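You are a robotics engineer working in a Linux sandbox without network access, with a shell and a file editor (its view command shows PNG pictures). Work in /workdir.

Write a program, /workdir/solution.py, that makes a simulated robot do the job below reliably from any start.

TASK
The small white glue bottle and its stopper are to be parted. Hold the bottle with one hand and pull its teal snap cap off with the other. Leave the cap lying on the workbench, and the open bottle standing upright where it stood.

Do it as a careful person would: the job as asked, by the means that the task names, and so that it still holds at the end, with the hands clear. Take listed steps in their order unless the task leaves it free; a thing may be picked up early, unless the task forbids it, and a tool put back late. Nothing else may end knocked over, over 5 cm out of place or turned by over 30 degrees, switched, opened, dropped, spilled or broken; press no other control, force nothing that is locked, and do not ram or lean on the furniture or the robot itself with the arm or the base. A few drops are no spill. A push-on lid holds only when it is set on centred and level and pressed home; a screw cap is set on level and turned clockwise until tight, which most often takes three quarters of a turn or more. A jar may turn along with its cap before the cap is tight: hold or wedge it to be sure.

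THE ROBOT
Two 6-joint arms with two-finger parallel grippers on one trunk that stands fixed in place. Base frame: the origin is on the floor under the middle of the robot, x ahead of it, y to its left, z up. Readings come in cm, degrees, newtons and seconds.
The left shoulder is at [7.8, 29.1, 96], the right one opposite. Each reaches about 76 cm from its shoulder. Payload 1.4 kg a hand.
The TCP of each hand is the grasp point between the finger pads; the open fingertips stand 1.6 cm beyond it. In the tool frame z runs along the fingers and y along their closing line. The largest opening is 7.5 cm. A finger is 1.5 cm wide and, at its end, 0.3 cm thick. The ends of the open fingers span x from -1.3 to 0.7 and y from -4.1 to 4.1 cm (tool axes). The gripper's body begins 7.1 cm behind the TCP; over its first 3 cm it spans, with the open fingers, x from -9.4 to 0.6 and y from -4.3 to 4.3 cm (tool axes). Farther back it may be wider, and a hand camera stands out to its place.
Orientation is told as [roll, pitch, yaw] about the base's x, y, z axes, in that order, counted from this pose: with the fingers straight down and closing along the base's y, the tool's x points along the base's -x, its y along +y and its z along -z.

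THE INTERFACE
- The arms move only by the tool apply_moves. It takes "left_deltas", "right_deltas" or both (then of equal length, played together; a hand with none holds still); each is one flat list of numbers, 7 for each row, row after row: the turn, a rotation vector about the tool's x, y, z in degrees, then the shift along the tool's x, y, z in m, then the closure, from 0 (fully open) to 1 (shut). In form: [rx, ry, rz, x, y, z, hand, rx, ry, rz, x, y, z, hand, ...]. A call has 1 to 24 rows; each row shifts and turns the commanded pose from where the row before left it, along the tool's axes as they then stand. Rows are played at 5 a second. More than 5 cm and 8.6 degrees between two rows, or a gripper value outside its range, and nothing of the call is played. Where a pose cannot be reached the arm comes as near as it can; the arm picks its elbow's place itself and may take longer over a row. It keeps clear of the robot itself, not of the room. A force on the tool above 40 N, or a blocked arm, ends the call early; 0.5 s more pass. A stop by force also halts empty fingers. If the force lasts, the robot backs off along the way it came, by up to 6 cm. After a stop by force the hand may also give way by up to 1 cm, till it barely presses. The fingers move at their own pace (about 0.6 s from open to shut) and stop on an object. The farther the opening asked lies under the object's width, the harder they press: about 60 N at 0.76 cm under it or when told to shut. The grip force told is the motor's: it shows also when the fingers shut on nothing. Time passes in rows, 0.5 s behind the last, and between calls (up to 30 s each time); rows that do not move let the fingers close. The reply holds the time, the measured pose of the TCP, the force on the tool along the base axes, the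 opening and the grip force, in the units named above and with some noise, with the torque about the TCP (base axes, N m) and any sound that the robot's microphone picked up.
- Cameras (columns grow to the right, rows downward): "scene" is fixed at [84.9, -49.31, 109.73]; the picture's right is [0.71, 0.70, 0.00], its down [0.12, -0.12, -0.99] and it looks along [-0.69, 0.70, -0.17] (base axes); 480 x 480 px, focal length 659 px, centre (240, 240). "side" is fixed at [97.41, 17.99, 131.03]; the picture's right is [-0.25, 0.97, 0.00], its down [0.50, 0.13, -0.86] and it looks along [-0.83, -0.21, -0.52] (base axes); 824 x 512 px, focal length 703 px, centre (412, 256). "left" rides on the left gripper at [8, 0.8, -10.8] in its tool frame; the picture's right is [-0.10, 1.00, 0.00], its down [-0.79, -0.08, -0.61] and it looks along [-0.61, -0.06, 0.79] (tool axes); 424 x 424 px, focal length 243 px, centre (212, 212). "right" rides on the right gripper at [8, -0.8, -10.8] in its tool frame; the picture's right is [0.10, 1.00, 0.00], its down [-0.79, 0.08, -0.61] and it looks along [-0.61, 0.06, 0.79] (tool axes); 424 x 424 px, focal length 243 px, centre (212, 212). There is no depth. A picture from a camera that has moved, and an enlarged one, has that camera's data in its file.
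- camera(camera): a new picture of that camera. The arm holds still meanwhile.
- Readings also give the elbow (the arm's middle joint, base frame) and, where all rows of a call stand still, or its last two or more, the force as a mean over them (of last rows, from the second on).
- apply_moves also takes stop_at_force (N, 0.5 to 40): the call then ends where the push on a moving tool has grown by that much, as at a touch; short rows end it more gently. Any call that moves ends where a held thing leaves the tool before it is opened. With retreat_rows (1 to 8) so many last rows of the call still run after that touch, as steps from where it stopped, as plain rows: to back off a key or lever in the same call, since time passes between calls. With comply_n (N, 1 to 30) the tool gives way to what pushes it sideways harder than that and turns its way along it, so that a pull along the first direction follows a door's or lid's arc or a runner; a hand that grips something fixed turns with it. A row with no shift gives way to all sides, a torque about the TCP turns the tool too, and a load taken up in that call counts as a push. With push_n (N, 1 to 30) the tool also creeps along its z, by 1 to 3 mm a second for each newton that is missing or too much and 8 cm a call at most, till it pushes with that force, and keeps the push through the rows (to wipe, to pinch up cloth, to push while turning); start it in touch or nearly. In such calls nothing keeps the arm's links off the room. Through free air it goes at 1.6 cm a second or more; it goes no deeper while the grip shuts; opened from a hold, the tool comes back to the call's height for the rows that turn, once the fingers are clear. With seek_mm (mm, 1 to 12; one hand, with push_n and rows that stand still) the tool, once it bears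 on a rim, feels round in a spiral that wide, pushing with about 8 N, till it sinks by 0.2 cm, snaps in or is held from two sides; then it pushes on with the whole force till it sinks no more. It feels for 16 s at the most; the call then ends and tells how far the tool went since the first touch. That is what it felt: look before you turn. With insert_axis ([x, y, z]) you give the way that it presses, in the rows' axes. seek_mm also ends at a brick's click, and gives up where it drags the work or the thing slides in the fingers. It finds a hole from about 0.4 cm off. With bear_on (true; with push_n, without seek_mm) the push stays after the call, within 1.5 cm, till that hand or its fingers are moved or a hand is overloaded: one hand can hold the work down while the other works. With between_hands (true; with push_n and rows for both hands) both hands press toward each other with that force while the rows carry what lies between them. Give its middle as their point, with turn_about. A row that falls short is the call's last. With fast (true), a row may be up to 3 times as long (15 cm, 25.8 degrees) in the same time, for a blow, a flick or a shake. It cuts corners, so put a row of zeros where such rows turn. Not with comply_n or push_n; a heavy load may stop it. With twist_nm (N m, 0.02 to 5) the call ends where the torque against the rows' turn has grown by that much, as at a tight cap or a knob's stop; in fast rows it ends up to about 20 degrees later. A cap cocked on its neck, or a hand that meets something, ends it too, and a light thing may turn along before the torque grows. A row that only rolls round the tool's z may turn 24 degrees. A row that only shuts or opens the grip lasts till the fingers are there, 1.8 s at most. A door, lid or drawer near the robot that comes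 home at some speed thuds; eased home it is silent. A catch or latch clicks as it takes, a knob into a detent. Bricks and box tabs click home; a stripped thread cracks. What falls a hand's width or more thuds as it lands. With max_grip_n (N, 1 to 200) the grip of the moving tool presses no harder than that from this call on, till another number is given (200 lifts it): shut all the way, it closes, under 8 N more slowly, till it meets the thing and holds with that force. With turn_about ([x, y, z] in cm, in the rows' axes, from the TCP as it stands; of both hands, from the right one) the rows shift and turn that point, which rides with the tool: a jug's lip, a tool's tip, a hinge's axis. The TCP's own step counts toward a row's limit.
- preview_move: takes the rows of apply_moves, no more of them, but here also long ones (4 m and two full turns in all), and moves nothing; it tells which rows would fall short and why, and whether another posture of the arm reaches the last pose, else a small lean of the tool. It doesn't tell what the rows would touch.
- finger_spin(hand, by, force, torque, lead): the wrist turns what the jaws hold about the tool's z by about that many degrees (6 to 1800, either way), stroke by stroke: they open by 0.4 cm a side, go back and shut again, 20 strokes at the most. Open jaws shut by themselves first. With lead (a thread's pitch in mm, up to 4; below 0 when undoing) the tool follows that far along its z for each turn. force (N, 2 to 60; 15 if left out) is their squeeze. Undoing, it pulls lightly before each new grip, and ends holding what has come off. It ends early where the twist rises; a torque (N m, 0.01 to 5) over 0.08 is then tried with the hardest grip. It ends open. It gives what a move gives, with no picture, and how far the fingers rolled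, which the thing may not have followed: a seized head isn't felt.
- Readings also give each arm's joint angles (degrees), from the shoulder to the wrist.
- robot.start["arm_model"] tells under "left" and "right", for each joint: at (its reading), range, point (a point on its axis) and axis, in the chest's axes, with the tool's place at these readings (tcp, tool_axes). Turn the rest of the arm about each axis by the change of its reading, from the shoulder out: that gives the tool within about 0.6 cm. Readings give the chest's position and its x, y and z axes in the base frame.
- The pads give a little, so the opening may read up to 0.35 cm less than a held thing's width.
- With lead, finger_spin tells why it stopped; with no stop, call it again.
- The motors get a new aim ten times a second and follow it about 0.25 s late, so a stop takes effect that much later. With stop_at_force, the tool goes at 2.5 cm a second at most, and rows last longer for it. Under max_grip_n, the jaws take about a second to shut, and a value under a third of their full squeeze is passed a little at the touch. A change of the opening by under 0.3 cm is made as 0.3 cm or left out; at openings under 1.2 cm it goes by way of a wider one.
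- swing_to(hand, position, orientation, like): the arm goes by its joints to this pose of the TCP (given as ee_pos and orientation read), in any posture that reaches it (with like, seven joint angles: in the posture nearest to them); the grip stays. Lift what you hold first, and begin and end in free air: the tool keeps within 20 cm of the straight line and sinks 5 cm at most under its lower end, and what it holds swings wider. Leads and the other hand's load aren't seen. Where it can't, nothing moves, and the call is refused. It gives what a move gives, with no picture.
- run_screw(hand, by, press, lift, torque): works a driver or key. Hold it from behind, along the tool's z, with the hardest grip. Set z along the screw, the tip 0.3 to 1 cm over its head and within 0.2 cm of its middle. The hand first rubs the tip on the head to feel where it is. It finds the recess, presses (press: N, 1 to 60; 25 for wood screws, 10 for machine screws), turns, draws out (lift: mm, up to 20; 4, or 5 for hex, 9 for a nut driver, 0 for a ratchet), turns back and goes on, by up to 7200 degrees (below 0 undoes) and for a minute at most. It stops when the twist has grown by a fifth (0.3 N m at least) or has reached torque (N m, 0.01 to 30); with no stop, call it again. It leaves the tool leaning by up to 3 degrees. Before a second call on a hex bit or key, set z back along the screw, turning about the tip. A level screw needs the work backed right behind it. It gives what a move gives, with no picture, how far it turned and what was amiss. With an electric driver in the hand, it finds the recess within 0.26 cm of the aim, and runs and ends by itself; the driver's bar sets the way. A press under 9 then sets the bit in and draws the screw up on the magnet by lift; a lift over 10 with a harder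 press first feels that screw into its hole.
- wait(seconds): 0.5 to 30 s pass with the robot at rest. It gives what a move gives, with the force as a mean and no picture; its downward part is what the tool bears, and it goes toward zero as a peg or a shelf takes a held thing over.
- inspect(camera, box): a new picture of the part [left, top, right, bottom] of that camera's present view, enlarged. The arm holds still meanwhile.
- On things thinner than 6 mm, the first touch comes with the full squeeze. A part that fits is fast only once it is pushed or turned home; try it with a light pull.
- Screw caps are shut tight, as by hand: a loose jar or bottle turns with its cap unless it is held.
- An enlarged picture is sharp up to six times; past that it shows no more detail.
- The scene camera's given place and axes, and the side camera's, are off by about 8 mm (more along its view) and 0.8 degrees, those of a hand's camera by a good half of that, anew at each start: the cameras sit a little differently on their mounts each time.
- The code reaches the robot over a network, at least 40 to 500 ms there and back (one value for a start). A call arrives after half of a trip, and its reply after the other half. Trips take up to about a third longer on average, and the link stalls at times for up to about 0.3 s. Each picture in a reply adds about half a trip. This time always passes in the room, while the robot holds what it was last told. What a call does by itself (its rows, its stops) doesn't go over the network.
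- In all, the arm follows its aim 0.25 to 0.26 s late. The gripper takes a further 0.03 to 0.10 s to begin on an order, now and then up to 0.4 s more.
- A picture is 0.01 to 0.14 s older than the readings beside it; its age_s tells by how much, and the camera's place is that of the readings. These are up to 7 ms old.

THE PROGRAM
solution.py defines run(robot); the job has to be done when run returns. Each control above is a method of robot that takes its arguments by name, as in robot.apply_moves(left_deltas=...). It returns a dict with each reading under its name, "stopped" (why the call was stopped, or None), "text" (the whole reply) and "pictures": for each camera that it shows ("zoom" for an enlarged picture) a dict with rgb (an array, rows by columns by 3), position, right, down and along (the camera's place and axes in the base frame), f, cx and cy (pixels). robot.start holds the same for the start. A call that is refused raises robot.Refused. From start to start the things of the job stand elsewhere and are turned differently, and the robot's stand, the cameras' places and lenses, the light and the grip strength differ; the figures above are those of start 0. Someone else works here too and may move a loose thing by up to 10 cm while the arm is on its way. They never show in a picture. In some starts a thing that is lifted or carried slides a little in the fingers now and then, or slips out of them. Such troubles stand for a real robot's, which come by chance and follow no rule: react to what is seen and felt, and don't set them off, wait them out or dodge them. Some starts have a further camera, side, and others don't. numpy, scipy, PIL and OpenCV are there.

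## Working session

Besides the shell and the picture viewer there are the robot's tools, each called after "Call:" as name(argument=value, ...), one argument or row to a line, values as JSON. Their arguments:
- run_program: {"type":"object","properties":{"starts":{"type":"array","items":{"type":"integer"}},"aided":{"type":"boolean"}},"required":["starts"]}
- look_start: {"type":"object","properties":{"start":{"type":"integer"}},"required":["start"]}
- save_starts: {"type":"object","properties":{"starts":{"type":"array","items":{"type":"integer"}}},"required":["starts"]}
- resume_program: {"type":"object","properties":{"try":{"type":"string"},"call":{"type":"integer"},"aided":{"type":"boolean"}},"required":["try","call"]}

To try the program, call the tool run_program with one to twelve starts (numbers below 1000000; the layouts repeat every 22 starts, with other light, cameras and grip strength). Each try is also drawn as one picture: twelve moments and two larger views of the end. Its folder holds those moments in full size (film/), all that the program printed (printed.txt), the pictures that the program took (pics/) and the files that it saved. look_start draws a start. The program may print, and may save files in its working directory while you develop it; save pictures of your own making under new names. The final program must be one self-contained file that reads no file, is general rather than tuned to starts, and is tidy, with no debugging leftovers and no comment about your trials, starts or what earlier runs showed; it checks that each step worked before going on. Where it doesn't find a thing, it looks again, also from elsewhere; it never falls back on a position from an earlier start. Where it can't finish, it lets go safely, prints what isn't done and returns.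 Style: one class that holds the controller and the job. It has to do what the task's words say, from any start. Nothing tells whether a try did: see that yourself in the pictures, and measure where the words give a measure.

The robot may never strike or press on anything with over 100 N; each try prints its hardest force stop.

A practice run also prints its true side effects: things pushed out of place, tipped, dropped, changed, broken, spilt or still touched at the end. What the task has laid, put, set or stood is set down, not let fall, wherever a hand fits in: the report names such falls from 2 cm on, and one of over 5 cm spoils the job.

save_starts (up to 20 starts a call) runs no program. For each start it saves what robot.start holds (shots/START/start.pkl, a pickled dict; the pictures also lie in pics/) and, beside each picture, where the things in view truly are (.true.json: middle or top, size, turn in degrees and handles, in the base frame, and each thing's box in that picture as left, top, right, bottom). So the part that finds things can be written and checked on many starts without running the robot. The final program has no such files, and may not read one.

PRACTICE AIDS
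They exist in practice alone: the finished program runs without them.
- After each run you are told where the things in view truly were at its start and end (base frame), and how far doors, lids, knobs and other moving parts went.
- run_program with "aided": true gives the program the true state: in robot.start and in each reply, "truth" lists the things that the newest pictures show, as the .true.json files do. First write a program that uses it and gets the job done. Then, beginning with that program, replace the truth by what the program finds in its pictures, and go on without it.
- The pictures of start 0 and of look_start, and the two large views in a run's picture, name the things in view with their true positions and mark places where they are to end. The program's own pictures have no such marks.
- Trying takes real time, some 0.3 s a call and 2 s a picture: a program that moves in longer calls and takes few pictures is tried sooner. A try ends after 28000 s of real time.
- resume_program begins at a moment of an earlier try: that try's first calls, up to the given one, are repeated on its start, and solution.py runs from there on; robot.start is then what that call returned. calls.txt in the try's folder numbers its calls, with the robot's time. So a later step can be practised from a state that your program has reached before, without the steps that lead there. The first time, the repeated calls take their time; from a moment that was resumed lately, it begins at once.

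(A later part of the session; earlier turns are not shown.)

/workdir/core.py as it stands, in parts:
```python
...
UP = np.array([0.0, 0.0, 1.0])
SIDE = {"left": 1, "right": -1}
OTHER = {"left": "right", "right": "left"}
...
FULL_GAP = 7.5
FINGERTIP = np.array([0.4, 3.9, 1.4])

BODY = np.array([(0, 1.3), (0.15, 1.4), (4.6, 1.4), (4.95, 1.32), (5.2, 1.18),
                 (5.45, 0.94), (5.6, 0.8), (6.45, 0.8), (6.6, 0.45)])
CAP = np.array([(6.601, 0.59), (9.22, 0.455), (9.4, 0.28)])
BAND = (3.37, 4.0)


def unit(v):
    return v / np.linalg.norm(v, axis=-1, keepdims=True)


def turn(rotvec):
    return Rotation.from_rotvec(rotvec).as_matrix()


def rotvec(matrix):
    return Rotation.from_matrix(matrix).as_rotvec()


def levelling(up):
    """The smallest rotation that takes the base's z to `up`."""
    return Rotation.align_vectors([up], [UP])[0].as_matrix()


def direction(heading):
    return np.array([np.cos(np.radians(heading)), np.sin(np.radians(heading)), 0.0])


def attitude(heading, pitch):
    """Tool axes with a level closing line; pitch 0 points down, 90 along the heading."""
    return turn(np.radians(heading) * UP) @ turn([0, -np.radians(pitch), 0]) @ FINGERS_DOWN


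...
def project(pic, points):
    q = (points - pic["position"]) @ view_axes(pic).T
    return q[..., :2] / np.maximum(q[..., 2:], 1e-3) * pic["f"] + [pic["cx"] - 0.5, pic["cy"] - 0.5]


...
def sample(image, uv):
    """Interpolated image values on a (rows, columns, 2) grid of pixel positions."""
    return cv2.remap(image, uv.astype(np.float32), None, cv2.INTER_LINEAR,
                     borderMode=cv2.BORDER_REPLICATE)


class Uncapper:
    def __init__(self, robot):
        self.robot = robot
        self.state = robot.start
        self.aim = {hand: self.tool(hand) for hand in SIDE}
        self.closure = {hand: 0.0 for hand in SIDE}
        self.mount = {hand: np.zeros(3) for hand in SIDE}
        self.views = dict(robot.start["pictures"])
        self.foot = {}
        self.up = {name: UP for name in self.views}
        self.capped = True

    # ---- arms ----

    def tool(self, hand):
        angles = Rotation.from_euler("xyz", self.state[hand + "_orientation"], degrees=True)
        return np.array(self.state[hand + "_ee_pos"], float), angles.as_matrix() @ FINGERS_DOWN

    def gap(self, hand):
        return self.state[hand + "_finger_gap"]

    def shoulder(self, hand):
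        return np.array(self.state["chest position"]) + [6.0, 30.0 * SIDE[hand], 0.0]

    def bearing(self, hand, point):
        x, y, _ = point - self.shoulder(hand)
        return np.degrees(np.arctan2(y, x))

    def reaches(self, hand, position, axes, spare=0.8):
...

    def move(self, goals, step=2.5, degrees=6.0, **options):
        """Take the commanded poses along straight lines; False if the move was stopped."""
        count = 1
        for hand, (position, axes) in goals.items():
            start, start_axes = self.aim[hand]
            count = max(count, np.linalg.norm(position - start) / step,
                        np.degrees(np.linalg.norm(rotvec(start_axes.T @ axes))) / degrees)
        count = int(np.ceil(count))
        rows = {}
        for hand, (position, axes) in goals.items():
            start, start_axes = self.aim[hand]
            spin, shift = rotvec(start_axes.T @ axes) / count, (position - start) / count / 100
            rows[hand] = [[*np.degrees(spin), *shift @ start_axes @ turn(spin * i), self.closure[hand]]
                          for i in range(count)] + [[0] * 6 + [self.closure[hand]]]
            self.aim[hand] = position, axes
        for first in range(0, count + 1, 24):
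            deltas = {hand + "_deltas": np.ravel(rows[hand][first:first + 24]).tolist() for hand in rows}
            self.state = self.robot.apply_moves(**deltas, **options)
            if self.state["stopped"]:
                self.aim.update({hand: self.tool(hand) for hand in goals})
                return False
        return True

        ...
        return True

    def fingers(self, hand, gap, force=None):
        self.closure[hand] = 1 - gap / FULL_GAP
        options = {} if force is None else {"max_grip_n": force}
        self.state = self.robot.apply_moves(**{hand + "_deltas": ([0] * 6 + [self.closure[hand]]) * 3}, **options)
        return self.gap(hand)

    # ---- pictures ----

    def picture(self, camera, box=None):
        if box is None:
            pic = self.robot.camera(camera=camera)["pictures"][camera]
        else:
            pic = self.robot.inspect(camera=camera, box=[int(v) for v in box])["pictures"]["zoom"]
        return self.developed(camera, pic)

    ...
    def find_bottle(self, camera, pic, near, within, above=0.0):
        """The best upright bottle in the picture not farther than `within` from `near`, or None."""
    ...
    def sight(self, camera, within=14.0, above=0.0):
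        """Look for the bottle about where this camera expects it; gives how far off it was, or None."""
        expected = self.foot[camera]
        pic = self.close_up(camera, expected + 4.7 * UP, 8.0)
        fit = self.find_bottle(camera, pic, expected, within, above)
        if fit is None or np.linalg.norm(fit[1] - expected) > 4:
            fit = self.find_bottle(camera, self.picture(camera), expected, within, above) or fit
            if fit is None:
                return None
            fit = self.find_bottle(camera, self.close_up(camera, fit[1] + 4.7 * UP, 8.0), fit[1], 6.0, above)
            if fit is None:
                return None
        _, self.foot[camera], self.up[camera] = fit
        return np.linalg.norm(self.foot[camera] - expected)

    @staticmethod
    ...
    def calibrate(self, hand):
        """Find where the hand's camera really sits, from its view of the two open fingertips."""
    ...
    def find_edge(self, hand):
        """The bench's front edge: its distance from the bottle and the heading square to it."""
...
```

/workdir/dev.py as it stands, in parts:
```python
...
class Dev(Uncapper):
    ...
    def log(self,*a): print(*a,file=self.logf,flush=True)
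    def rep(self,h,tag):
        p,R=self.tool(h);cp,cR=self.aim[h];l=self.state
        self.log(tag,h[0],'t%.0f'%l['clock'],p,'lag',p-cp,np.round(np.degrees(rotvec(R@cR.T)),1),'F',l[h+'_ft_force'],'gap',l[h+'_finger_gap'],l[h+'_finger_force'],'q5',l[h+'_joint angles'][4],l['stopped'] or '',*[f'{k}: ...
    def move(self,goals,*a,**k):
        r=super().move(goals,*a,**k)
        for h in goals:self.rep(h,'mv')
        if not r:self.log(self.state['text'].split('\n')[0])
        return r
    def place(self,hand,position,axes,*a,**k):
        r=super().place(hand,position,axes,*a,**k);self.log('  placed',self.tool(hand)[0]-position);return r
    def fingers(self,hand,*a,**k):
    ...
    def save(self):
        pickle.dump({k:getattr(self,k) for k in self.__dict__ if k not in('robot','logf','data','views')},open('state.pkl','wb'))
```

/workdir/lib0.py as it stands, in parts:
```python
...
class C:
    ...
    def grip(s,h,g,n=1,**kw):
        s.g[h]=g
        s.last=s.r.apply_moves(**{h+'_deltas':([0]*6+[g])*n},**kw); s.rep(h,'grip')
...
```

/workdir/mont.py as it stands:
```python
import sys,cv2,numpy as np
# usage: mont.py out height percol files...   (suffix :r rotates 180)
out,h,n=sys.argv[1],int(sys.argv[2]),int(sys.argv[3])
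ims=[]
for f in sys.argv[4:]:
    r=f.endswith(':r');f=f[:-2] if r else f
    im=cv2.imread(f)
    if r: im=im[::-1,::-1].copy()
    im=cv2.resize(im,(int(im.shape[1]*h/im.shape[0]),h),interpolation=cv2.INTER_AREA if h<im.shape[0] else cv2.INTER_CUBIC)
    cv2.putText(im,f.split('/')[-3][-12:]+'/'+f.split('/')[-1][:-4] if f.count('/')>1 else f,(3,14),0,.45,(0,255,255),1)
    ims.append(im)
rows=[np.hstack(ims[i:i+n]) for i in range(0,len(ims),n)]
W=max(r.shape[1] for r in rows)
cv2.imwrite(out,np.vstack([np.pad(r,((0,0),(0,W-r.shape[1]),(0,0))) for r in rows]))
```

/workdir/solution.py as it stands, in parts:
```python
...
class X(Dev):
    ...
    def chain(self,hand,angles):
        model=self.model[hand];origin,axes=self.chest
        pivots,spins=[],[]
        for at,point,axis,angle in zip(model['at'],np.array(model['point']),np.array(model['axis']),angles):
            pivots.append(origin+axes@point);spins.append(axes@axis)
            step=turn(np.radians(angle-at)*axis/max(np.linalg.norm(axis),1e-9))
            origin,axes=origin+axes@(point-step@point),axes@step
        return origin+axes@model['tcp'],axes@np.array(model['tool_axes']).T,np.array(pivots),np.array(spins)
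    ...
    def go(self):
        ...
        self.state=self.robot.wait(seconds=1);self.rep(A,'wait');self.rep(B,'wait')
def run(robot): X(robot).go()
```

```bash
cd /workdir && cp core.py core_v0.py && python - <<'E'
s=open('core.py').read()
s=s.replace('''FINGERTIP = np.array([0.4, 3.9, 1.4])
''','''FINGERTIP = np.array([0.4, 3.9, 1.4])
JOINT_STIFFNESS = np.array([80, 80, np.inf, 80, 10, 10, 10])
JOINT_GIVE = 24.5
''')
s=s.replace('''        self.capped = True

''','''        self.capped = True
        self.calibrated = set()
        self.held = {}
        self.home = None

''',1)
i=s.index("    def move(self");j=s.index("    # ---- pictures")
s=s[:i]+'''    def chain(self, hand, angles):
        """The tool's pose and the joints' points and axes at those joint angles."""
        model = self.robot.start["arm_model"][hand]
        origin, axes = np.array(self.state["chest position"]), np.array(self.state["chest axes"]).T
        pivots, spins = [], []
        for point, axis, angle in zip(model["point"], model["axis"], angles - model["at"]):
            pivots.append(origin + axes @ point)
            spins.append(axes @ axis)
            step = turn(np.radians(angle) * np.array(axis))
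            origin, axes = pivots[-1] - axes @ step @ point, axes @ step
        return origin + axes @ model["tcp"], axes @ np.array(model["tool_axes"]).T, np.array(pivots), np.array(spins)

    def spring(self, hand):
        """A function that gives the command under which the arm, held where it is, pulls up with some newtons."""
        angles = np.array(self.state[hand + "_joint angles"])
        aim, aim_axes = self.aim[hand]
        position, axes, pivots, spins = self.chain(hand, angles)
        give = np.degrees(np.cross(spins, position - pivots) @ UP / 100 / JOINT_STIFFNESS)
        most = JOINT_GIVE / np.abs(give).max()
        limits = np.array(self.robot.start["arm_model"][hand]["range"]).T

        def command(force):
            bent, bent_axes = self.chain(hand, np.clip(angles + give * np.clip(force, -most, most), *limits))[:2]
            return aim + bent - position, bent_axes @ axes.T @ aim_axes
        return command

    def move(self, goals, step=2.5, degrees=6.0, **options):
        """Take the commanded poses to the goals along straight lines."""
        count = 1
        for hand, (position, axes) in goals.items():
            start, start_axes = self.aim[hand]
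            count = max(count, np.linalg.norm(position - start) / step,
                        np.degrees(np.linalg.norm(rotvec(start_axes.T @ axes))) / degrees)
        count = int(np.ceil(count))
        rows = {}
        for hand, (position, axes) in goals.items():
            start, start_axes = self.aim[hand]
            spin, shift = rotvec(start_axes.T @ axes) / count, (position - start) / count / 100
            rows[hand] = [[*np.degrees(spin), *shift @ start_axes @ turn(spin * i), self.closure[hand]]
                          for i in range(count)] + [[0] * 6 + [self.closure[hand]]]
        for first in range(0, count + 1, 24):
            deltas = {hand + "_deltas": np.ravel(rows[hand][first:first + 24]).tolist() for hand in rows}
            self.state = self.robot.apply_moves(**deltas, **options)
            if self.state["stopped"]:
                self.aim.update({hand: self.tool(hand) for hand in goals})
                raise RuntimeError(self.state["stopped"])
        self.aim.update(goals)

    def shift(self, hand, offset, **options):
        position, axes = self.aim[hand]
        self.move({hand: (position + offset, axes)}, **options)

    def place(self, hand, position, axes, tolerance=0.2, tries=4, **options):
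        """Bring the measured pose to the goal, making up for the joints' give."""
        for _ in range(tries):
            now, now_axes = self.tool(hand)
            if np.linalg.norm(position - now) < tolerance and np.linalg.norm(rotvec(axes @ now_axes.T)) < 0.025:
                break
            aim, aim_axes = self.aim[hand]
            self.move({hand: (aim + position - now, axes @ now_axes.T @ aim_axes)}, **options)

    def fingers(self, hand, gap, force=30):
        self.closure[hand] = 1 - gap / FULL_GAP
        self.move({hand: self.aim[hand]}, max_grip_n=force)

    def touch_down(self, hand):
        """Lower the hand until what it holds rests on the bench."""
        heights = [self.tool(hand)[0][2]]
        for _ in range(20):
            self.shift(hand, -0.7 * UP, step=0.35)
            heights.append(self.tool(hand)[0][2])
            lag = heights[-1] - self.aim[hand][0][2]
            if len(heights) > 3 and lag > 1.6 and heights[-3] - heights[-1] < 0.45:
                self.shift(hand, (lag - 0.8) * UP)
                return
        raise RuntimeError("the bench was not felt")

'''+s[j:]
s=s.replace('''        _, self.foot[camera], self.up[camera] = fit
        return np.linalg.norm(self.foot[camera] - expected)
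''','''        middle = expected + 5 * self.up[camera]
        _, self.foot[camera], self.up[camera] = fit
        return np.linalg.norm(self.foot[camera] + 5 * self.up[camera] - middle)
''')
s+='''
    def free_spot(self, hand):
        """A bare piece of bench near the edge, on that hand's side of the bottle."""
        pic, level = self.picture(hand), levelling(self.up[hand])
        inward, aside = level @ direction(self.square), level @ direction(self.square + 90 * SIDE[hand])
        across, along = np.meshgrid(np.arange(-2, 5, 0.25), np.arange(-4, 4, 0.25))
        patch = across[..., None] * inward + along[..., None] * aside
        spots = [self.foot[hand] + (LAY_DEPTH - self.depth) * inward + away * aside for away in (14, 17, 20, 23)]
        colours = np.array([sample(pic["soft"], project(pic, spot + patch)).reshape(-1, 3) for spot in spots])
        unevenness = np.percentile(np.linalg.norm(colours - np.median(colours, (0, 1)), axis=-1), 97, axis=1)
        return spots[np.argmin(np.maximum(unevenness, 2.5))]

    # ---- the job ----

    def stance(self, hand, heading, pitches, height, back, foot=None):
        """The pose before the bottle with the first of the pitches that the arm reaches, or None."""
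        level = levelling(self.up[hand])
        position = (self.foot[hand] if foot is None else foot) + level @ (height * UP - back * direction(heading))
        poses = ((position, level @ attitude(heading, pitch)) for pitch in pitches)
        return next((pose for pose in poses if self.reaches(hand, *pose)), None)

    def look_from(self, hand, heading, pitches, height, back, drift, above=0.0, **options):
        """Take up a stance before the bottle and see that it is still there."""
        pose = self.stance(hand, heading, pitches, height, back)
        if pose is None:
            raise RuntimeError("the bottle is out of reach")
        self.place(hand, *pose, **options)
        off = self.sight(hand, above=above)
        if off is None or off > drift:
            raise RuntimeError("the bottle is not where it was last seen")
        return off

    def grasp(self, hand, thing, heading, pitches, stages, force, above=0.0):
        """Close in on the bottle by stages of (height, distance), looking at each, and grip."""
        self.look_from(hand, heading, [min(pitches[0], 70)], max(stages[0][0], 10), 11, 5.5, tries=1)
        self.fingers(hand, OPENING[thing])
        for height, back in stages:
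            off = self.look_from(hand, heading, pitches, height, back, 2.5, above)
        for _ in range(2):
            if off > 0.3:
                off = self.look_from(hand, heading, pitches, *stages[-1], 2.5, above)
        self.fingers(hand, 0, force)
        if abs(self.gap(hand) - WIDTH[thing]) > 0.35:
            raise RuntimeError("the fingers did not close on the " + thing)
        self.held[hand] = thing

    def release(self, hand):
        """Open the fingers and take them up and out of the way."""
        position, axes = self.tool(hand)
        self.fingers(hand, OPENING[self.held.pop(hand)] if hand in self.held else max(self.gap(hand), 3.4))
        if position[2] < self.rough[2] + 16:
            behind = np.cross(UP, axes[:, 1])
            self.place(hand, position + 3 * behind + 2 * UP, axes, tries=1, step=1.5)
            self.place(hand, position + 6 * behind + 12 * UP, turn(np.radians(12) * axes[:, 1]) @ axes, tries=1)
        self.rest(hand)

    def rest(self, hand, aside=22):
        self.closure[hand] = 0.0
        self.place(hand, self.rough + [-20, aside * SIDE[hand], 22], attitude(0, 22), tries=1)

    def locate(self):
        """Find the bottle from afar: with the fixed cameras, else with the hands' from several places."""
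        ahead = np.array(self.state["chest position"]) + [62, 0, -18]
        looks = [(camera, None) for camera in ("scene", "side") if camera in self.views]
        looks += [(hand, heading) for heading in (-25, 10, -50) for hand in SIDE]
        for camera, heading in looks:
            if heading is not None:
                self.closure[camera] = 0.0
                self.place(camera, self.shoulder(camera) + [34, -8 * SIDE[camera], 6],
                           attitude(heading * SIDE[camera], 32), tries=1)
            self.up[camera] = UP
            fit = self.find_bottle(camera, self.picture(camera), ahead, 45)
            if fit is not None:
                self.foot[camera] = fit[1]
                if self.sight(camera) is not None:
                    self.rough = self.foot[camera]
                    self.foot.update({hand: self.rough for hand in SIDE})
                    self.up.update({hand: UP for hand in SIDE})
                    return
        raise RuntimeError("the bottle was not found")

    def get_ready(self):
        """Share out the hands, calibrate their cameras and measure how far the bottle is from the bench's edge."""
        if self.home is None:
            self.puller = "left" if self.rough[1] > self.state["chest position"][1] else "right"
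            self.holder = OTHER[self.puller]
        for hand in SIDE:
            for aside in (22, 27, 17):
                self.rest(hand, aside)
                if hand in self.calibrated or self.calibrate(hand):
                    self.calibrated.add(hand)
                    break
        for height, back in ((9.5, 11), (13, 13)):
            self.look_from(self.puller, self.bearing(self.puller, self.rough), [54], height, back, 5.5, tries=1)
            edge = self.find_edge(self.puller)
            if edge is not None:
                self.depth, self.square = edge
                return
        raise RuntimeError("the bench's edge was not found")

    def heading(self, hand):
        return self.square - SIDE[hand] * (40 if hand == self.holder else 65)

    def way_to_edge(self):
        """The least shift that brings the bottle to where the level hand's camera hangs free and both hands reach."""
        for aside in range(0, 31, 2):
            for depth in ([self.depth] if self.depth < 5 else []) + [WORK_DEPTH]:
                way = (depth - self.depth) * direction(self.square) + aside * direction(self.square + 90 * SIDE[self.holder])
                foot = self.foot[self.puller] + way + 1.5 * direction(self.square)
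                if (self.stance(self.holder, self.heading(self.holder), HOLD_PITCHES, 2.2, 0.5, foot)
                        and self.stance(self.puller, self.heading(self.puller), PULL_PITCHES, 8.2, 0.5, foot)):
                    return way
        raise RuntimeError("there is no place that both hands reach")

    def pick_up(self, heading, pitches):
        self.grasp(self.puller, "bottle", heading, pitches, ((6.5, 6), (4.3, 3), (4.3, 0.5)), 12)
        return self.tool(self.puller)

    def carry(self, goal):
        """Carry the gripped bottle just over the bench until the tool is at the goal, and stand it there."""
        hand = self.puller
        position, axes = self.tool(hand)
        self.place(hand, position + 1.2 * UP, axes, tolerance=0.4, tries=3, step=0.7)
        self.place(hand, goal + 1.2 * UP, axes, tolerance=0.4, tries=3, step=0.8)
        self.touch_down(hand)
        way = (self.tool(hand)[0] - position) * [1, 1, 0]
        self.rough = self.rough + way
        self.foot = {camera: foot + way for camera, foot in self.foot.items()}
        self.depth += way @ direction(self.square)
        self.release(hand)

    def fetch(self):
        way = self.way_to_edge()
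        if way.any():
            heading = self.bearing(self.puller, self.rough)
            position, axes = self.pick_up(heading, CARRY_PITCHES)
            if self.home is None:
                self.home = position, heading, np.degrees(np.arccos(-axes[:, 2] @ self.up[self.puller]))
            self.carry(position + way)
        else:
            self.rest(self.puller)

    def pull(self):
        """Press the bottle onto the bench and draw the cap up harder and harder until it comes off."""
        holder, puller = self.holder, self.puller
        press, draw = self.spring(holder), self.spring(puller)
        seat, axes = self.aim[puller]
        apart = self.tool(puller)[0][2] - self.tool(holder)[0][2]
        efforts = [(force, 0) for force in range(3, 20, 2)] + [(19, rock) for rock in (8, -8, 12, -12)]
        for force, rock in efforts:
            position, bent = draw(force)
            rocked = turn(np.radians(rock) * direction(self.heading(puller))) @ bent
            self.move({holder: press(-force - 2), puller: (position, rocked)}, step=1, degrees=2,
                      max_grip_n=max(20, 12 + 1.5 * force))
            if self.tool(puller)[0][2] - self.tool(holder)[0][2] > apart + 2:
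                break
        else:
            self.move({holder: press(0), puller: draw(0)})
            raise RuntimeError("the cap did not come off")
        self.capped = False
        self.move({holder: press(-1), puller: (seat + 7 * UP + 2 * direction(self.square), axes)})

    def lay_cap(self, spot):
        """Stand the cap's rim on the bench, leaning so far that it settles on its side, and let go."""
        hand = self.puller
        pose = self.stance(hand, self.bearing(hand, spot), range(14, 50, 2), 2, 0, spot)
        if pose is None:
            raise RuntimeError("there is no place for the cap within reach")
        self.place(hand, pose[0] + 4.5 * UP, pose[1], tolerance=0.5, tries=2)
        self.touch_down(hand)
        self.fingers(hand, 2.2)
        self.robot.wait(seconds=1)
        self.shift(hand, 4 * UP, step=1)
        self.release(hand)

    def put_back(self):
        position, heading, pitch = self.home
        self.pick_up(heading, [pitch])
        self.carry(position)
        self.home = None

    def work(self):
        self.locate()
        self.get_ready()
        self.fetch()
        spot = self.free_spot(self.puller)
        self.grasp(self.holder, "bottle", self.heading(self.holder), HOLD_PITCHES,
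                   ((5, 6), (2.4, 4), (2.2, 2.5), (2.2, 0.5)), 20, above=3)
        self.grasp(self.puller, "cap", self.heading(self.puller), PULL_PITCHES,
                   ((8.4, 6), (8.2, 3), (8.2, 0.5)), 20, above=3)
        self.pull()
        self.lay_cap(spot)
        self.release(self.holder)
        if self.home is not None:
            self.put_back()
        self.look_from(self.puller, self.bearing(self.puller, self.rough), [54], 10, 13, 5.5, tries=1)
        self.picture(self.puller)
        self.rest(self.puller)
'''
s=s.replace('''BAND = (3.37, 4.0)
''','''BAND = (3.37, 4.0)
WIDTH = {"bottle": 2.65, "cap": 1.22}
OPENING = {"bottle": FULL_GAP, "cap": 3.4}

WORK_DEPTH = 3.8
LAY_DEPTH = 5.0
HOLD_PITCHES = range(90, 78, -2)
PULL_PITCHES = (72, 75)
CARRY_PITCHES = range(48, 66, 2)
''')
open('core.py','w').write(s)
d=open('dev.py').read()
i=d.index("    def move(self");j=d.index("    def picture(self")
d=d[:i]+'''    def move(self,goals,*a,**k):
        try: super().move(goals,*a,**k)
        finally:
            for h in goals:self.rep(h,'mv')
    def place(self,hand,position,axes,*a,**k):
        super().place(hand,position,axes,*a,**k);self.log('  placed',self.tool(hand)[0]-position)
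'''+d[j:]
d+='''
def _wrap(name):
    def f(self,*a,**k):
        self.log('==',name,*[x for x in a if isinstance(x,(str,int,float))])
        if name=='pull':self.save()
        r=getattr(Uncapper,name)(self,*a,**k)
        if name in('way_to_edge','free_spot'):self.log('  ->',r)
        return r
    setattr(Dev,name,f)
for _n in 'locate get_ready way_to_edge free_spot grasp release carry pull lay_cap put_back touch_down let_go check'.split():
    if hasattr(Uncapper,_n):_wrap(_n)
'''
open('dev.py','w').write(d)
open('tail.py','w').write('''
def run(robot):
    import traceback
    d=Dev(robot)
    try: d.work()
    except Exception as e:
        d.log(traceback.format_exc());print('FAIL',repr(e)[:150])
''')
E
cat core.py dev.py tail.py > solution.py; python -c "import solution"
```

```text
(no output)
```

Call:
run_program(
  starts=[0,2,17],
)

```text
start 0: the program ran to its end; ended at 117 s after 74 calls; force stops 0; side effects: none; picture: runs/012_start0/film.png
truly, at the start (base frame, cm): instant glue bottle middle [55.8, 0.0, 82.3], turned -90.0 degrees; glue cap middle [55.8, 0.0, 86.0], turned -90.0 degrees
truly, at the end (base frame, cm): instant glue bottle middle [56.0, 0.1, 82.3], turned -89.0 degrees; glue cap middle [57.0, -13.5, 78.6], turned -67.0 degrees

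start 2: the program ran to its end; ended at 55 s after 51 calls; force stops 0; side effects: none; picture: runs/012_start2/film.png
truly, at the start (base frame, cm): instant glue bottle middle [62.0, 8.8, 82.3], turned -90.0 degrees; glue cap middle [62.0, 8.8, 86.0], turned -90.0 degrees
truly, at the end (base frame, cm): instant glue bottle middle [57.3, 8.2, 82.3], turned -89.0 degrees; glue cap middle [57.3, 8.2, 86.0], turned -89.0 degrees; small powder cup middle [92.3, 21.7, 79.6], turned -90.0 degrees; teaspoon middle [88.0, -16.5, 78.7], turned -8.0 degrees; pipe lamp body middle [90.8, 34.8, 83.6], turned -114.0 degrees
FAIL RuntimeError('the bottle is not where it was last seen')

start 17: the program ran to its end; ended at 16 s after 17 calls; force stops 0; side effects: none; picture: runs/012_start17/film.png
truly, at the start (base frame, cm): instant glue bottle middle [72.0, 3.0, 82.3], turned -90.0 degrees
truly, at the end (base frame, cm): instant glue bottle middle [72.0, 3.0, 82.3], turned -90.0 degrees; glue cap middle [72.0, 3.0, 86.0], turned -90.0 degrees; small powder cup middle [102.3, 15.8, 79.6], turned -90.0 degrees; teaspoon middle [98.0, -16.5, 78.7], turned -8.0 degrees; pipe lamp body middle [100.8, 28.9, 83.6], turned -114.0 degrees
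FAIL RuntimeError('the bottle is out of reach')
```

```bash
cd /workdir && cut -c1-170 runs/012_start0/log.txt | sed -n '/== pull/,$p'; echo; cut -c1-170 runs/012_start2/log.txt; cut -c1-170 runs/012_start17/log.txt | tail -32
```

```text
== pull
mv l t55 [55.5  -0.93 82.  ] lag [ 1.66 -1.01  5.76] [-5.  -9.1 -0.2] F [-2.7, 1.9, 7.0] gap 2.65 16.5 q5 -82.7 
mv r t55 [55.62 -0.03 86.9 ] lag [-0.79 -0.73 -2.22] [-2.   4.1 -0.6] F [-0.7, -1.2, -2.2] gap 1.24 18.3 q5 -28.9 
mv l t56 [55.47 -0.97 81.9 ] lag [ 2.49 -1.51  7.74] [ -6.9 -12.6  -0.3] F [-1.9, 2.6, 9.0] gap 2.65 16.8 q5 -82.6 
mv r t56 [55.66 -0.03 86.94] lag [-1.26 -1.05 -4.01] [-3.3  7.1 -1.1] F [0.7, 0.2, -1.4] gap 1.24 18.2 q5 -29.1 
mv l t58 [55.45 -0.96 81.68] lag [ 3.43 -2.01  9.54] [ -8.6 -15.6  -0.2] F [-1.3, 0.2, 9.6] gap 2.65 17.7 q5 -82.2 
mv r t58 [55.72 -0.01 87.04] lag [-1.66 -1.33 -5.77] [-4.6 10.  -1.7] F [0.7, -0.8, -1.8] gap 1.24 18.7 q5 -29.3 
mv l t60 [55.48 -0.92 81.58] lag [ 4.51 -2.53 11.4 ] [-10.5 -19.   -0.2] F [0.6, 0.6, 10.2] gap 2.63 23.6 q5 -82.0 
mv r t60 [55.78 -0.04 87.14] lag [-1.97 -1.62 -7.55] [-5.9 12.8 -2.2] F [-0.8, -1.8, -7.1] gap 1.22 21.8 q5 -29.3 
mv l t61 [55.47 -0.85 81.46] lag [ 5.65 -3.07 13.17] [-12.3 -22.3  -0.2] F [0.1, 0.1, 12.6] gap 2.63 29.3 q5 -82.0 
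mv r t61 [55.81 -0.02 87.21] lag [-2.24 -1.83 -9.38] [-7.1 15.8 -2.6] F [-0.9, -1.0, -8.9] gap 1.22 29.7 q5 -29.3 
mv l t63 [55.58 -0.72 81.28] lag [ 7.  -3.6 14.8] [-14.2 -25.6   0.3] F [-2.2, 1.5, 17.1] gap 2.63 29.2 q5 -81.6  heard:pop
mv r t63 [58.32  1.89 97.89] lag [ 0.06 -0.12 -0.61] [-0.3  1.1 -0.2] F [-1.6, -0.7, -0.1] gap 1.22 30.0 q5 -41.7  heard:pop
mv l t65 [55.66 -0.55 82.18] lag [0.46 0.1  1.63] [-1.5 -2.6  0.5] F [-3.4, 2.1, 3.4] gap 2.63 29.3 q5 -83.4 
mv r t65 [57.11  0.3  93.44] lag [-0.37  0.2  -0.01] [ 0.3 -0.1  0.5] F [-0.9, 0.2, -0.4] gap 1.22 29.7 q5 -14.4 
== lay_cap
mv r t69 [ 57.55 -13.2   85.55] lag [-0.32  0.19  0.11] [0.3 0.  0.8] F [-7.5, -2.5, -1.2] gap 1.21 29.3 q5 71.7 
  placed [ 0.05 -0.01  0.12]
== touch_down right
mv r t70 [ 57.52 -13.26  84.01] lag [-0.35  0.13 -0.73] [-0.   1.   0.8] F [4.5, 2.2, 0.1] gap 1.21 29.0 q5 70.0 
mv r t72 [ 57.44 -13.29  83.23] lag [-0.43  0.1  -0.81] [-0.1  1.1  0.8] F [2.4, 1.3, -0.2] gap 1.21 28.9 q5 66.6 
mv r t73 [ 57.47 -13.3   82.57] lag [-0.4   0.09 -0.77] [-0.   1.   0.8] F [3.8, 2.6, -0.6] gap 1.21 28.7 q5 64.6 
mv r t75 [ 57.49 -13.32  81.96] lag [-0.38  0.07 -0.68] [-0.   0.9  0.7] F [5.7, 2.3, -0.3] gap 1.21 29.0 q5 63.0 
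mv r t77 [ 57.59 -13.2   81.46] lag [-0.28  0.19 -0.48] [0.1 0.7 0.7] F [10.6, 4.4, -0.7] gap 1.21 28.5 q5 61.6 
mv r t78 [ 57.39 -13.26  80.49] lag [-0.48  0.13 -0.75] [-0.   0.9  0.7] F [7.5, 2.2, -0.5] gap 1.21 29.5 q5 59.1 
mv r t80 [ 57.52 -13.21  80.11] lag [-0.35  0.18 -0.43] [0.1 0.5 0.7] F [8.8, 2.4, -0.1] gap 1.21 29.1 q5 57.6 
mv r t81 [ 57.53 -13.25  80.07] lag [-0.34  0.14  0.23] [0.1 0.5 0.7] F [5.3, 2.0, 0.6] gap 1.21 29.4 q5 57.2 
mv r t83 [ 57.5  -13.25  80.05] lag [-0.37  0.14  0.91] [0.2 0.3 0.6] F [5.9, 2.0, 3.3] gap 1.21 28.9 q5 56.7 
mv r t84 [ 57.49 -13.22  80.  ] lag [-0.38  0.17  1.56] [0.2 0.2 0.7] F [1.7, 0.7, 4.5] gap 1.21 28.7 q5 56.2 
mv r t86 [ 57.5  -13.24  79.95] lag [-0.37  0.15  2.21] [ 0.3 -0.1  0.6] F [5.1, 1.4, 7.7] gap 1.21 29.3 q5 55.4 
mv r t87 [ 57.49 -13.27  80.04] lag [-0.38  0.12  0.89] [ 0.3 -0.1  0.6] F [-4.4, -0.5, 2.7] gap 1.21 28.7 q5 55.4 
mv r t90 [ 57.47 -13.15  80.1 ] lag [-0.4   0.24  0.95] [ 0.3 -0.1  0.8] F [-0.2, -0.3, 0.1] gap 2.21 0.1 q5 55.5 
mv r t93 [ 57.74 -13.21  83.85] lag [-0.13  0.18  0.7 ] [ 0.4 -0.4  0.4] F [-7.3, -2.9, -0.4] gap 2.21 0.0 q5 63.9 
== release right
mv r t96 [ 57.84 -13.08  84.25] lag [-0.03  0.31  1.1 ] [ 0.7 -0.9  0.5] F [-5.6, -1.8, -0.2] gap 3.4 0.1 q5 64.3 
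mv r t97 [ 54.72 -14.26  84.34] lag [-0.2   0.19 -0.41] [0.1 0.8 0.3] F [6.6, 2.7, 0.3] gap 3.4 0.1 q5 56.5 
  placed [-0.17 -0.12 -1.51]
mv r t99 [ 52.86 -14.98  92.02] lag [ 0.62  0.29 -4.24] [ 1.7 -4.1  0.4] F [-7.0, -2.6, -1.1] gap 3.4 0.1 q5 85.7 
  placed [ 0.82  0.09 -3.83]
mv r t102 [ 34.28 -22.29  97.71] lag [ 0.42  0.08 -6.25] [ 1.4 -3.7  0.7] F [3.6, 1.1, 1.5] gap 7.51 0.2 q5 54.2 
  placed [-0.2  -0.21 -2.01]
== release left
mv l t103 [55.55 -0.63 81.35] lag [0.35 0.02 0.8 ] [-0.6 -0.9  0.2] F [-0.9, 0.5, 2.1] gap 7.51 0.0 q5 -81.4 
mv l t105 [53.15  1.18 82.86] lag [ 0.08 -0.06 -0.55] [0.5 1.  0. ] F [1.8, -1.3, -2.7] gap 7.51 0.1 q5 -85.0 
  placed [-0.28 -0.09 -1.35]
mv l t107 [51.04  3.37 93.99] lag [-0.04  0.07 -0.77] [ 0.2  1.1 -0.2] F [2.8, -1.0, -3.1] gap 7.51 0.0 q5 -48.5 
  placed [-0.12  0.14 -0.22]
mv l t110 [ 34.61  21.67 100.58] lag [ 0.08 -0.17  0.09] [-0.3 -0.  -0.8] F [-1.6, 0.5, -1.2] gap 7.51 0.0 q5 59.2 
  placed [ 0.13 -0.25  0.86]
mv r t113 [45.14 -6.31 90.28] lag [ 0.98  0.25 -4.45] [ 1.8 -4.3 -0.3] F [1.6, 0.6, 1.9] gap 7.51 0.1 q5 -13.3 
  placed [0.6  0.19 1.77]
FIT 17 right ('0.96', array([56.29,  0.71, 78.89]), 'd', array([0.5 , 0.5 , 0.31]), array([-1. , -0.1]))
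mv r t116 [ 33.69 -22.12  97.67] lag [ 0.19  0.21 -6.51] [ 1.1 -3.1  0.7] F [0.6, 1.4, -2.1] gap 7.51 0.0 q5 54.7 
  placed [-0.79 -0.04 -2.05]

== locate
FIT 1 scene ('0.90', array([61.03, 10.42, 77.2 ]), 'd', array([-0.97, 10.43, -0.78]), array([-0.1,  0.1]))
FIT 2 scene ('0.93', array([61.43, 10.05, 77.56]), 'd', array([ 0.37, -0.41,  0.36]), array([-0.3, -0.4]))
== get_ready
mv l t2 [41.29 32.21 99.43] lag [-0.14  0.16 -0.13] [0.3 0.6 0.3] F [2.8, -0.5, 0.9] gap 7.49 0.0 q5 57.6 
  placed [-0.14  0.16 -0.13]
CAL left True [-0.05  0.27  0.07]
mv r t5 [ 41.02 -11.95  99.71] lag [-0.41  0.    0.15] [ 0.2  0.2 -0. ] F [2.8, 2.5, 1.8] gap 7.49 0.0 q5 62.7 
  placed [-0.41  0.    0.15]
CAL right True [-0.37  0.06  1.2 ]
mv l t8 [51.29 13.53 87.7 ] lag [ 0.07 -0.08  0.51] [-0.4 -0.1  0.1] F [-1.8, 0.9, 2.7] gap 7.49 0.0 q5 -16.7 
  placed [ 0.21 -0.24  0.64]
FIT 5 left ('0.87', array([62.54,  8.19, 78.8 ]), 'd', array([ 1.16, -1.83,  1.24]), array([0.6, 0.3]))
EDGE (np.float64(9.79999999999977), np.float64(1.0))
== way_to_edge
  -> [-6.  -0.1  0. ]
== grasp left bottle -19.796489470685934 12
mv l t9 [52.22 12.09 88.64] lag [0.01 0.03 0.27] [-0.2 -0.5 -0.3] F [-5.2, 2.2, 0.1] gap 7.49 0.0 q5 -0.4 
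  placed [-0.07  0.12 -0.24]
FIT 7 left ('0.84', array([62.68,  8.12, 78.63]), 'd', array([ 0.13, -0.11, -0.17]), array([ 0.5, -0.1]))
mv l t10 [52.23 12.09 88.65] lag [0.02 0.03 0.28] [-0.2 -0.5 -0.3] F [-4.2, 2.3, -1.1] gap 7.49 0.0 q5 -0.4 
mv l t12 [57.14 10.08 85.29] lag [ 0.07 -0.02  0.39] [-0.2 -0.8 -0.3] F [-5.2, 2.0, 1.5] gap 7.49 0.2 q5 -0.6 
  placed [ 0.06 -0.06  0.11]
FIT 8 left ('0.91', array([62.34,  8.14, 78.65]), 'd', array([-0.33,  0.06,  0.02]), array([0.6, 0.3]))
mv l t13 [59.45  9.22 82.9 ] lag [-0.04  0.02  0.32] [-0.1 -0.6 -0.3] F [-7.7, 2.1, 1.4] gap 7.49 0.1 q5 -0.4 
  placed [-0.11  0.04 -0.07]
FIT 9 left ('0.98', array([62.06,  8.43, 78.61]), 'd', array([-0.25,  0.25, -0.04]), array([ 0.9, -0.2]))
mv l t14 [61.72  8.48 83.07] lag [ 0.02 -0.08  0.47] [-0.  -0.7 -0. ] F [-5.8, 1.4, 0.8] gap 7.49 0.2 q5 4.5 
  placed [ 0.06 -0.1   0.15]
FIT 10 left ('0.95', array([62.28,  8.31, 78.57]), 'd', array([ 0.13, -0.13, -0.04]), array([-0.1, -0.3]))
mv l t18 [61.74  8.54 83.06] lag [ 0.04 -0.02  0.46] [-0.2 -0.7 -0.1] F [-4.5, 1.8, 1.0] gap 2.69 12.7 q5 4.5 
== carry
mv l t20 [61.49  8.59 83.17] lag [-0.21  0.03 -0.63] [ 0.2  0.3 -0.2] F [-2.7, 0.7, -1.7] gap 2.69 12.8 q5 6.5 
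mv l t21 [61.48  8.65 83.28] lag [-0.47  0.14 -1.61] [ 0.7  1.5 -0.1] F [-1.7, 1.1, -3.3] gap 2.69 12.4 q5 7.2 
mv l t22 [61.84  8.54 84.42] lag [-0.37  0.14 -1.45] [ 0.7  1.6 -0.1] F [2.2, -1.7, -2.7] gap 2.69 12.7 q5 7.2 
  placed [0.1  0.   0.16]
mv l t24 [55.99  8.52 84.76] lag [-0.12  0.22 -0.95] [ 0.7  1.4 -0.3] F [5.8, -1.4, -1.6] gap 2.69 12.6 q5 -1.4 
mv l t25 [55.58  8.52 84.22] lag [-0.28  0.31 -0.99] [ 0.9  1.4 -0.4] F [3.0, -0.4, -1.8] gap 2.69 13.0 q5 -2.5 
  placed [-0.16  0.08 -0.04]
== touch_down left
mv l t27 [55.68  8.41 84.18] lag [-0.18  0.2  -0.33] [ 0.6  0.7 -0.3] F [0.9, 0.3, -0.7] gap 2.69 12.2 q5 -3.8 
mv l t28 [55.89  8.3  84.26] lag [0.03 0.09 0.45] [ 0.2 -0.1 -0.3] F [-0.6, 0.5, 1.8] gap 2.69 12.1 q5 -5.1 
mv l t30 [55.91  8.28 83.58] lag [0.05 0.07 0.47] [ 0.2 -0.1 -0.3] F [0.4, 1.5, 1.2] gap 2.69 12.8 q5 -6.3 
mv l t31 [55.96  8.24 83.08] lag [0.1  0.03 0.67] [ 0.  -0.4 -0.3] F [0.6, 0.4, 2.0] gap 2.69 13.2 q5 -7.8 
mv l t32 [56.3   8.03 83.06] lag [ 0.44 -0.18  1.35] [-0.5 -1.5 -0.3] F [-1.3, 1.3, 2.8] gap 2.69 13.0 q5 -9.7 
mv l t34 [56.7   7.85 83.03] lag [ 0.84 -0.36  2.02] [-1.  -2.7 -0.3] F [-1.7, 1.8, 5.3] gap 2.69 12.4 q5 -11.7 
mv l t35 [56.69  7.83 83.13] lag [ 0.83 -0.38  0.9 ] [-0.9 -2.8 -0.2] F [0.4, 0.2, -0.3] gap 2.69 12.2 q5 -11.6 
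== release left
mv l t36 [56.04  8.13 82.51] lag [ 0.18 -0.08  0.28] [-0.2 -0.9  0. ] F [0.9, -0.9, -0.6] gap 7.49 0.0 q5 -9.6 
mv l t37 [53.58  9.04 84.14] lag [-0.1   0.12 -0.71] [0.3 0.6 0.1] F [4.0, -1.6, -1.2] gap 7.49 0.1 q5 -10.9 
  placed [-0.28  0.21 -0.99]
mv l t39 [50.98 10.02 94.82] lag [-0.16  0.3  -1.02] [0.7 0.6 0.2] F [0.0, 1.2, -2.8] gap 7.49 0.1 q5 27.5 
  placed [-0.06  0.18 -0.31]
mv l t42 [ 36.52  31.05 100.37] lag [-0.02  0.01 -0.21] [ 0.2 -0.   0.1] F [-2.8, -0.4, -2.5] gap 7.49 0.0 q5 57.8 
  placed [ 0.14 -0.29  0.81]
== free_spot left
  -> [57.25 21.61 78.65]
== grasp right bottle 41.0 20
mv r t45 [48.51  2.07 87.95] lag [ 0.13 -0.09  0.48] [ 0.3 -0.4 -0.5] F [0.9, -0.7, 3.5] gap 7.49 0.1 q5 -42.5 
  placed [ 0.43 -0.05  0.39]
FIT 12 right ('0.91', array([57.73,  8.54, 78.  ]), 'd', array([ 1.43, -0.67,  0.44]), array([0.9, 1.4]))
mv r t46 [48.51  2.07 87.97] lag [ 0.13 -0.09  0.5 ] [ 0.4 -0.4 -0.4] F [0.6, -0.5, 2.9] gap 7.49 0.1 q5 -42.5 
mv r t48 [53.07  4.77 82.71] lag [-0.09 -0.05  0.04] [-0.3  0.  -0.2] F [-4.2, -2.7, 5.3] gap 7.49 0.0 q5 -75.5 
mv r t49 [53.16  4.76 82.88] lag [-0.21 -0.03 -0.25] [-0.6  0.5 -0.1] F [-2.0, -0.9, 1.6] gap 7.49 0.1 q5 -75.6 
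mv r t50 [53.23  4.73 82.98] lag [-0.26 -0.03 -0.44] [-0.8  0.7 -0.2] F [-1.5, -0.1, 1.0] gap 7.49 0.1 q5 -75.9 
  placed [-0.05 -0.   -0.19]
FIT 13 right ('0.93', array([57.37,  7.8 , 77.9 ]), 'd', array([-0.25, -0.69, -0.1 ]), array([2.2, 2. ]))
mv r t51 [54.65  5.26 81.47] lag [-0.06 -0.04  0.52] [ 0.1 -0.7 -0.5] F [-2.8, -1.5, 2.4] gap 7.49 0.1 q5 -75.9 
mv r t52 [54.43  5.33 80.61] lag [-0.08  0.03  0.62] [ 0.2 -0.8 -0.2] F [-4.3, -2.6, 2.1] gap 7.49 0.1 q5 -74.6 
  placed [-0.02  0.07  0.1 ]
FIT 14 right ('0.81', array([57.56,  8.15, 78.  ]), 'd', array([0.09, 0.27, 0.1 ]), array([1.1, 1.1]))
mv r t53 [55.84  6.42 80.32] lag [ 0.05 -0.1   0.67] [ 0.4 -0.7  0.2] F [-2.8, -2.2, 2.4] gap 7.49 0.0 q5 -73.5 
  placed [ 0.13 -0.13  0.05]
FIT 15 right ('0.69', array([57.97,  8.84, 78.53]), 'd', array([0.32, 0.53, 0.53]), array([ 0.1, -0.8]))
mv r t55 [57.55  8.31 80.77] lag [ 0.   -0.27  0.71] [ 0.2 -0.6  0.3] F [-2.2, -2.0, 2.5] gap 7.49 0.1 q5 -70.6 
  placed [-0.05 -0.17  0.04]
FIT 16 right None
FIT 17 right None
Traceback (most recent call last):
  File "solution.py", line 701, in run
    try: d.work()
         ~~~~~~^^
  File "solution.py", line 638, in work
    self.grasp(self.holder, "bottle", self.heading(self.holder), HOLD_PITCHES,
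    ~~~~~~~~~~^^^^^^^^^^^^^^^^^^^^^^^^^^^^^^^^^^^^^^^^^^^^^^^^^^^^^^^^^^^^^^^^
  File "solution.py", line 691, in f
    r=getattr(Uncapper,name)(self,*a,**k)
  File "solution.py", line 489, in grasp
    off = self.look_from(hand, heading, pitches, height, back, 2.5, above)
  File "solution.py", line 481, in look_from
    raise RuntimeError("the bottle is not where it was last seen")
RuntimeError: the bottle is not where it was last seen

mv l t11 [61.52  7.23 86.71] lag [-0.17 -0.13  0.48] [-0.5 -0.3  0.1] F [-5.1, 2.1, 0.3] gap 7.51 0.1 q5 6.2 
  placed [-0.12 -0.43 -0.24]
FIT 7 left ('0.85', array([72.13,  3.69, 77.21]), 'd', array([0.15, 0.34, 0.01]), array([-1.4, -0.6]))
mv l t12 [61.53  7.24 86.72] lag [-0.16 -0.12  0.49] [-0.4 -0.3  0.3] F [-5.1, 1.2, 0.6] gap 7.51 0.1 q5 6.2 
mv l t13 [66.61  5.93 83.66] lag [-0.03 -0.23  0.55] [-0.2 -0.5  0. ] F [-8.7, 2.8, 1.3] gap 7.51 0.1 q5 14.3 
  placed [ 0.13 -0.11  0.06]
FIT 8 left ('0.91', array([72.82,  3.39, 77.17]), 'd', array([ 1.03, -0.47, -0.04]), array([ 2.5, -2.5]))
mv l t15 [70.16  4.63 81.57] lag [-0.13 -0.    0.48] [ 0.1 -0.1  0.2] F [-9.7, 3.9, 1.2] gap 7.51 0.1 q5 11.6 
mv l t16 [70.44  4.4  81.67] lag [ 0.05 -0.    0.51] [ 0.  -0.3 -0. ] F [-4.4, 2.0, 1.2] gap 7.51 0.0 q5 11.6 
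  placed [ 0.18 -0.    0.03]
FIT 9 left ('0.94', array([72.64,  3.48, 77.55]), 'd', array([-0.11,  0.09,  0.37]), array([ 3.2, -2.5]))
Traceback (most recent call last):
  File "solution.py", line 701, in run
    try: d.work()
         ~~~~~~^^
  File "solution.py", line 636, in work
    self.fetch()
    ~~~~~~~~~~^^
  File "solution.py", line 587, in fetch
    position, axes = self.pick_up(heading, CARRY_PITCHES)
                     ~~~~~~~~~~~~^^^^^^^^^^^^^^^^^^^^^^^^
  File "solution.py", line 567, in pick_up
    self.grasp(self.puller, "bottle", heading, pitches, ((6.5, 6), (4.3, 3), (4.3, 0.5)), 12)
    ~~~~~~~~~~^^^^^^^^^^^^^^^^^^^^^^^^^^^^^^^^^^^^^^^^^^^^^^^^^^^^^^^^^^^^^^^^^^^^^^^^^^^^^^^
  File "solution.py", line 691, in f
    r=getattr(Uncapper,name)(self,*a,**k)
  File "solution.py", line 489, in grasp
    off = self.look_from(hand, heading, pitches, height, back, 2.5, above)
  File "solution.py", line 477, in look_from
    raise RuntimeError("the bottle is out of reach")
RuntimeError: the bottle is out of reach
```

View /workdir/runs/012_start0/film.png

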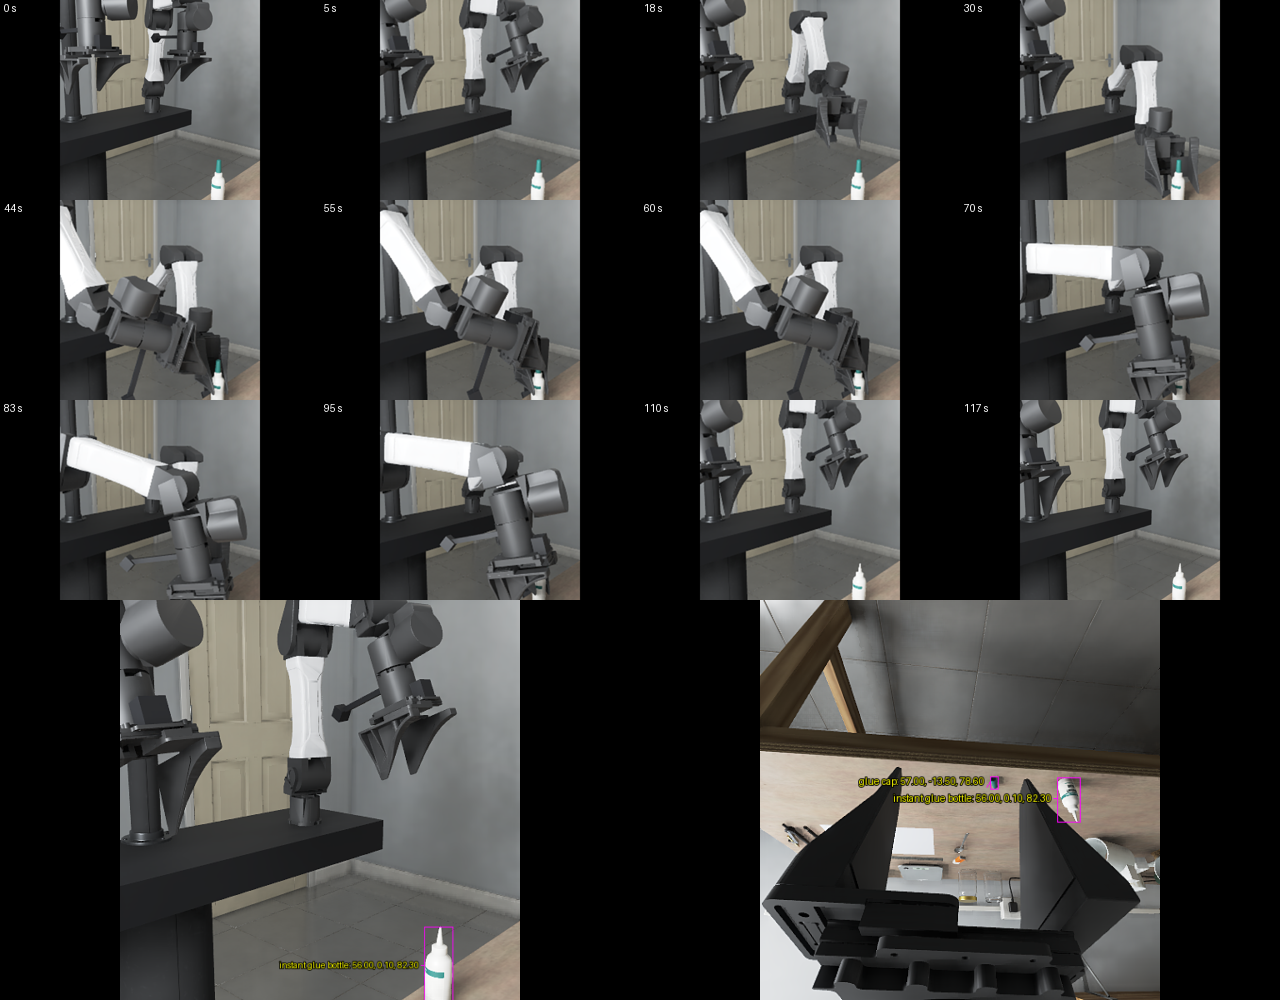

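```bash
cd /workdir && R=runs/012_start2; python mont.py pics/a.png 400 4 $R/fit_10_left.jpg $R/fit_12_right.jpg $R/fit_13_right.jpg $R/fit_14_right.jpg $R/fit_15_right.jpg $R/fit_16_right.jpg $R/fit_17_right.jpg runs/012_start17/fit_09_left.jpg runs/012_start0/fit_1[3-7]*.jpg $(ls runs/012_start0/pics/*right.png | tail -1):r
```

```text
(no output)
```

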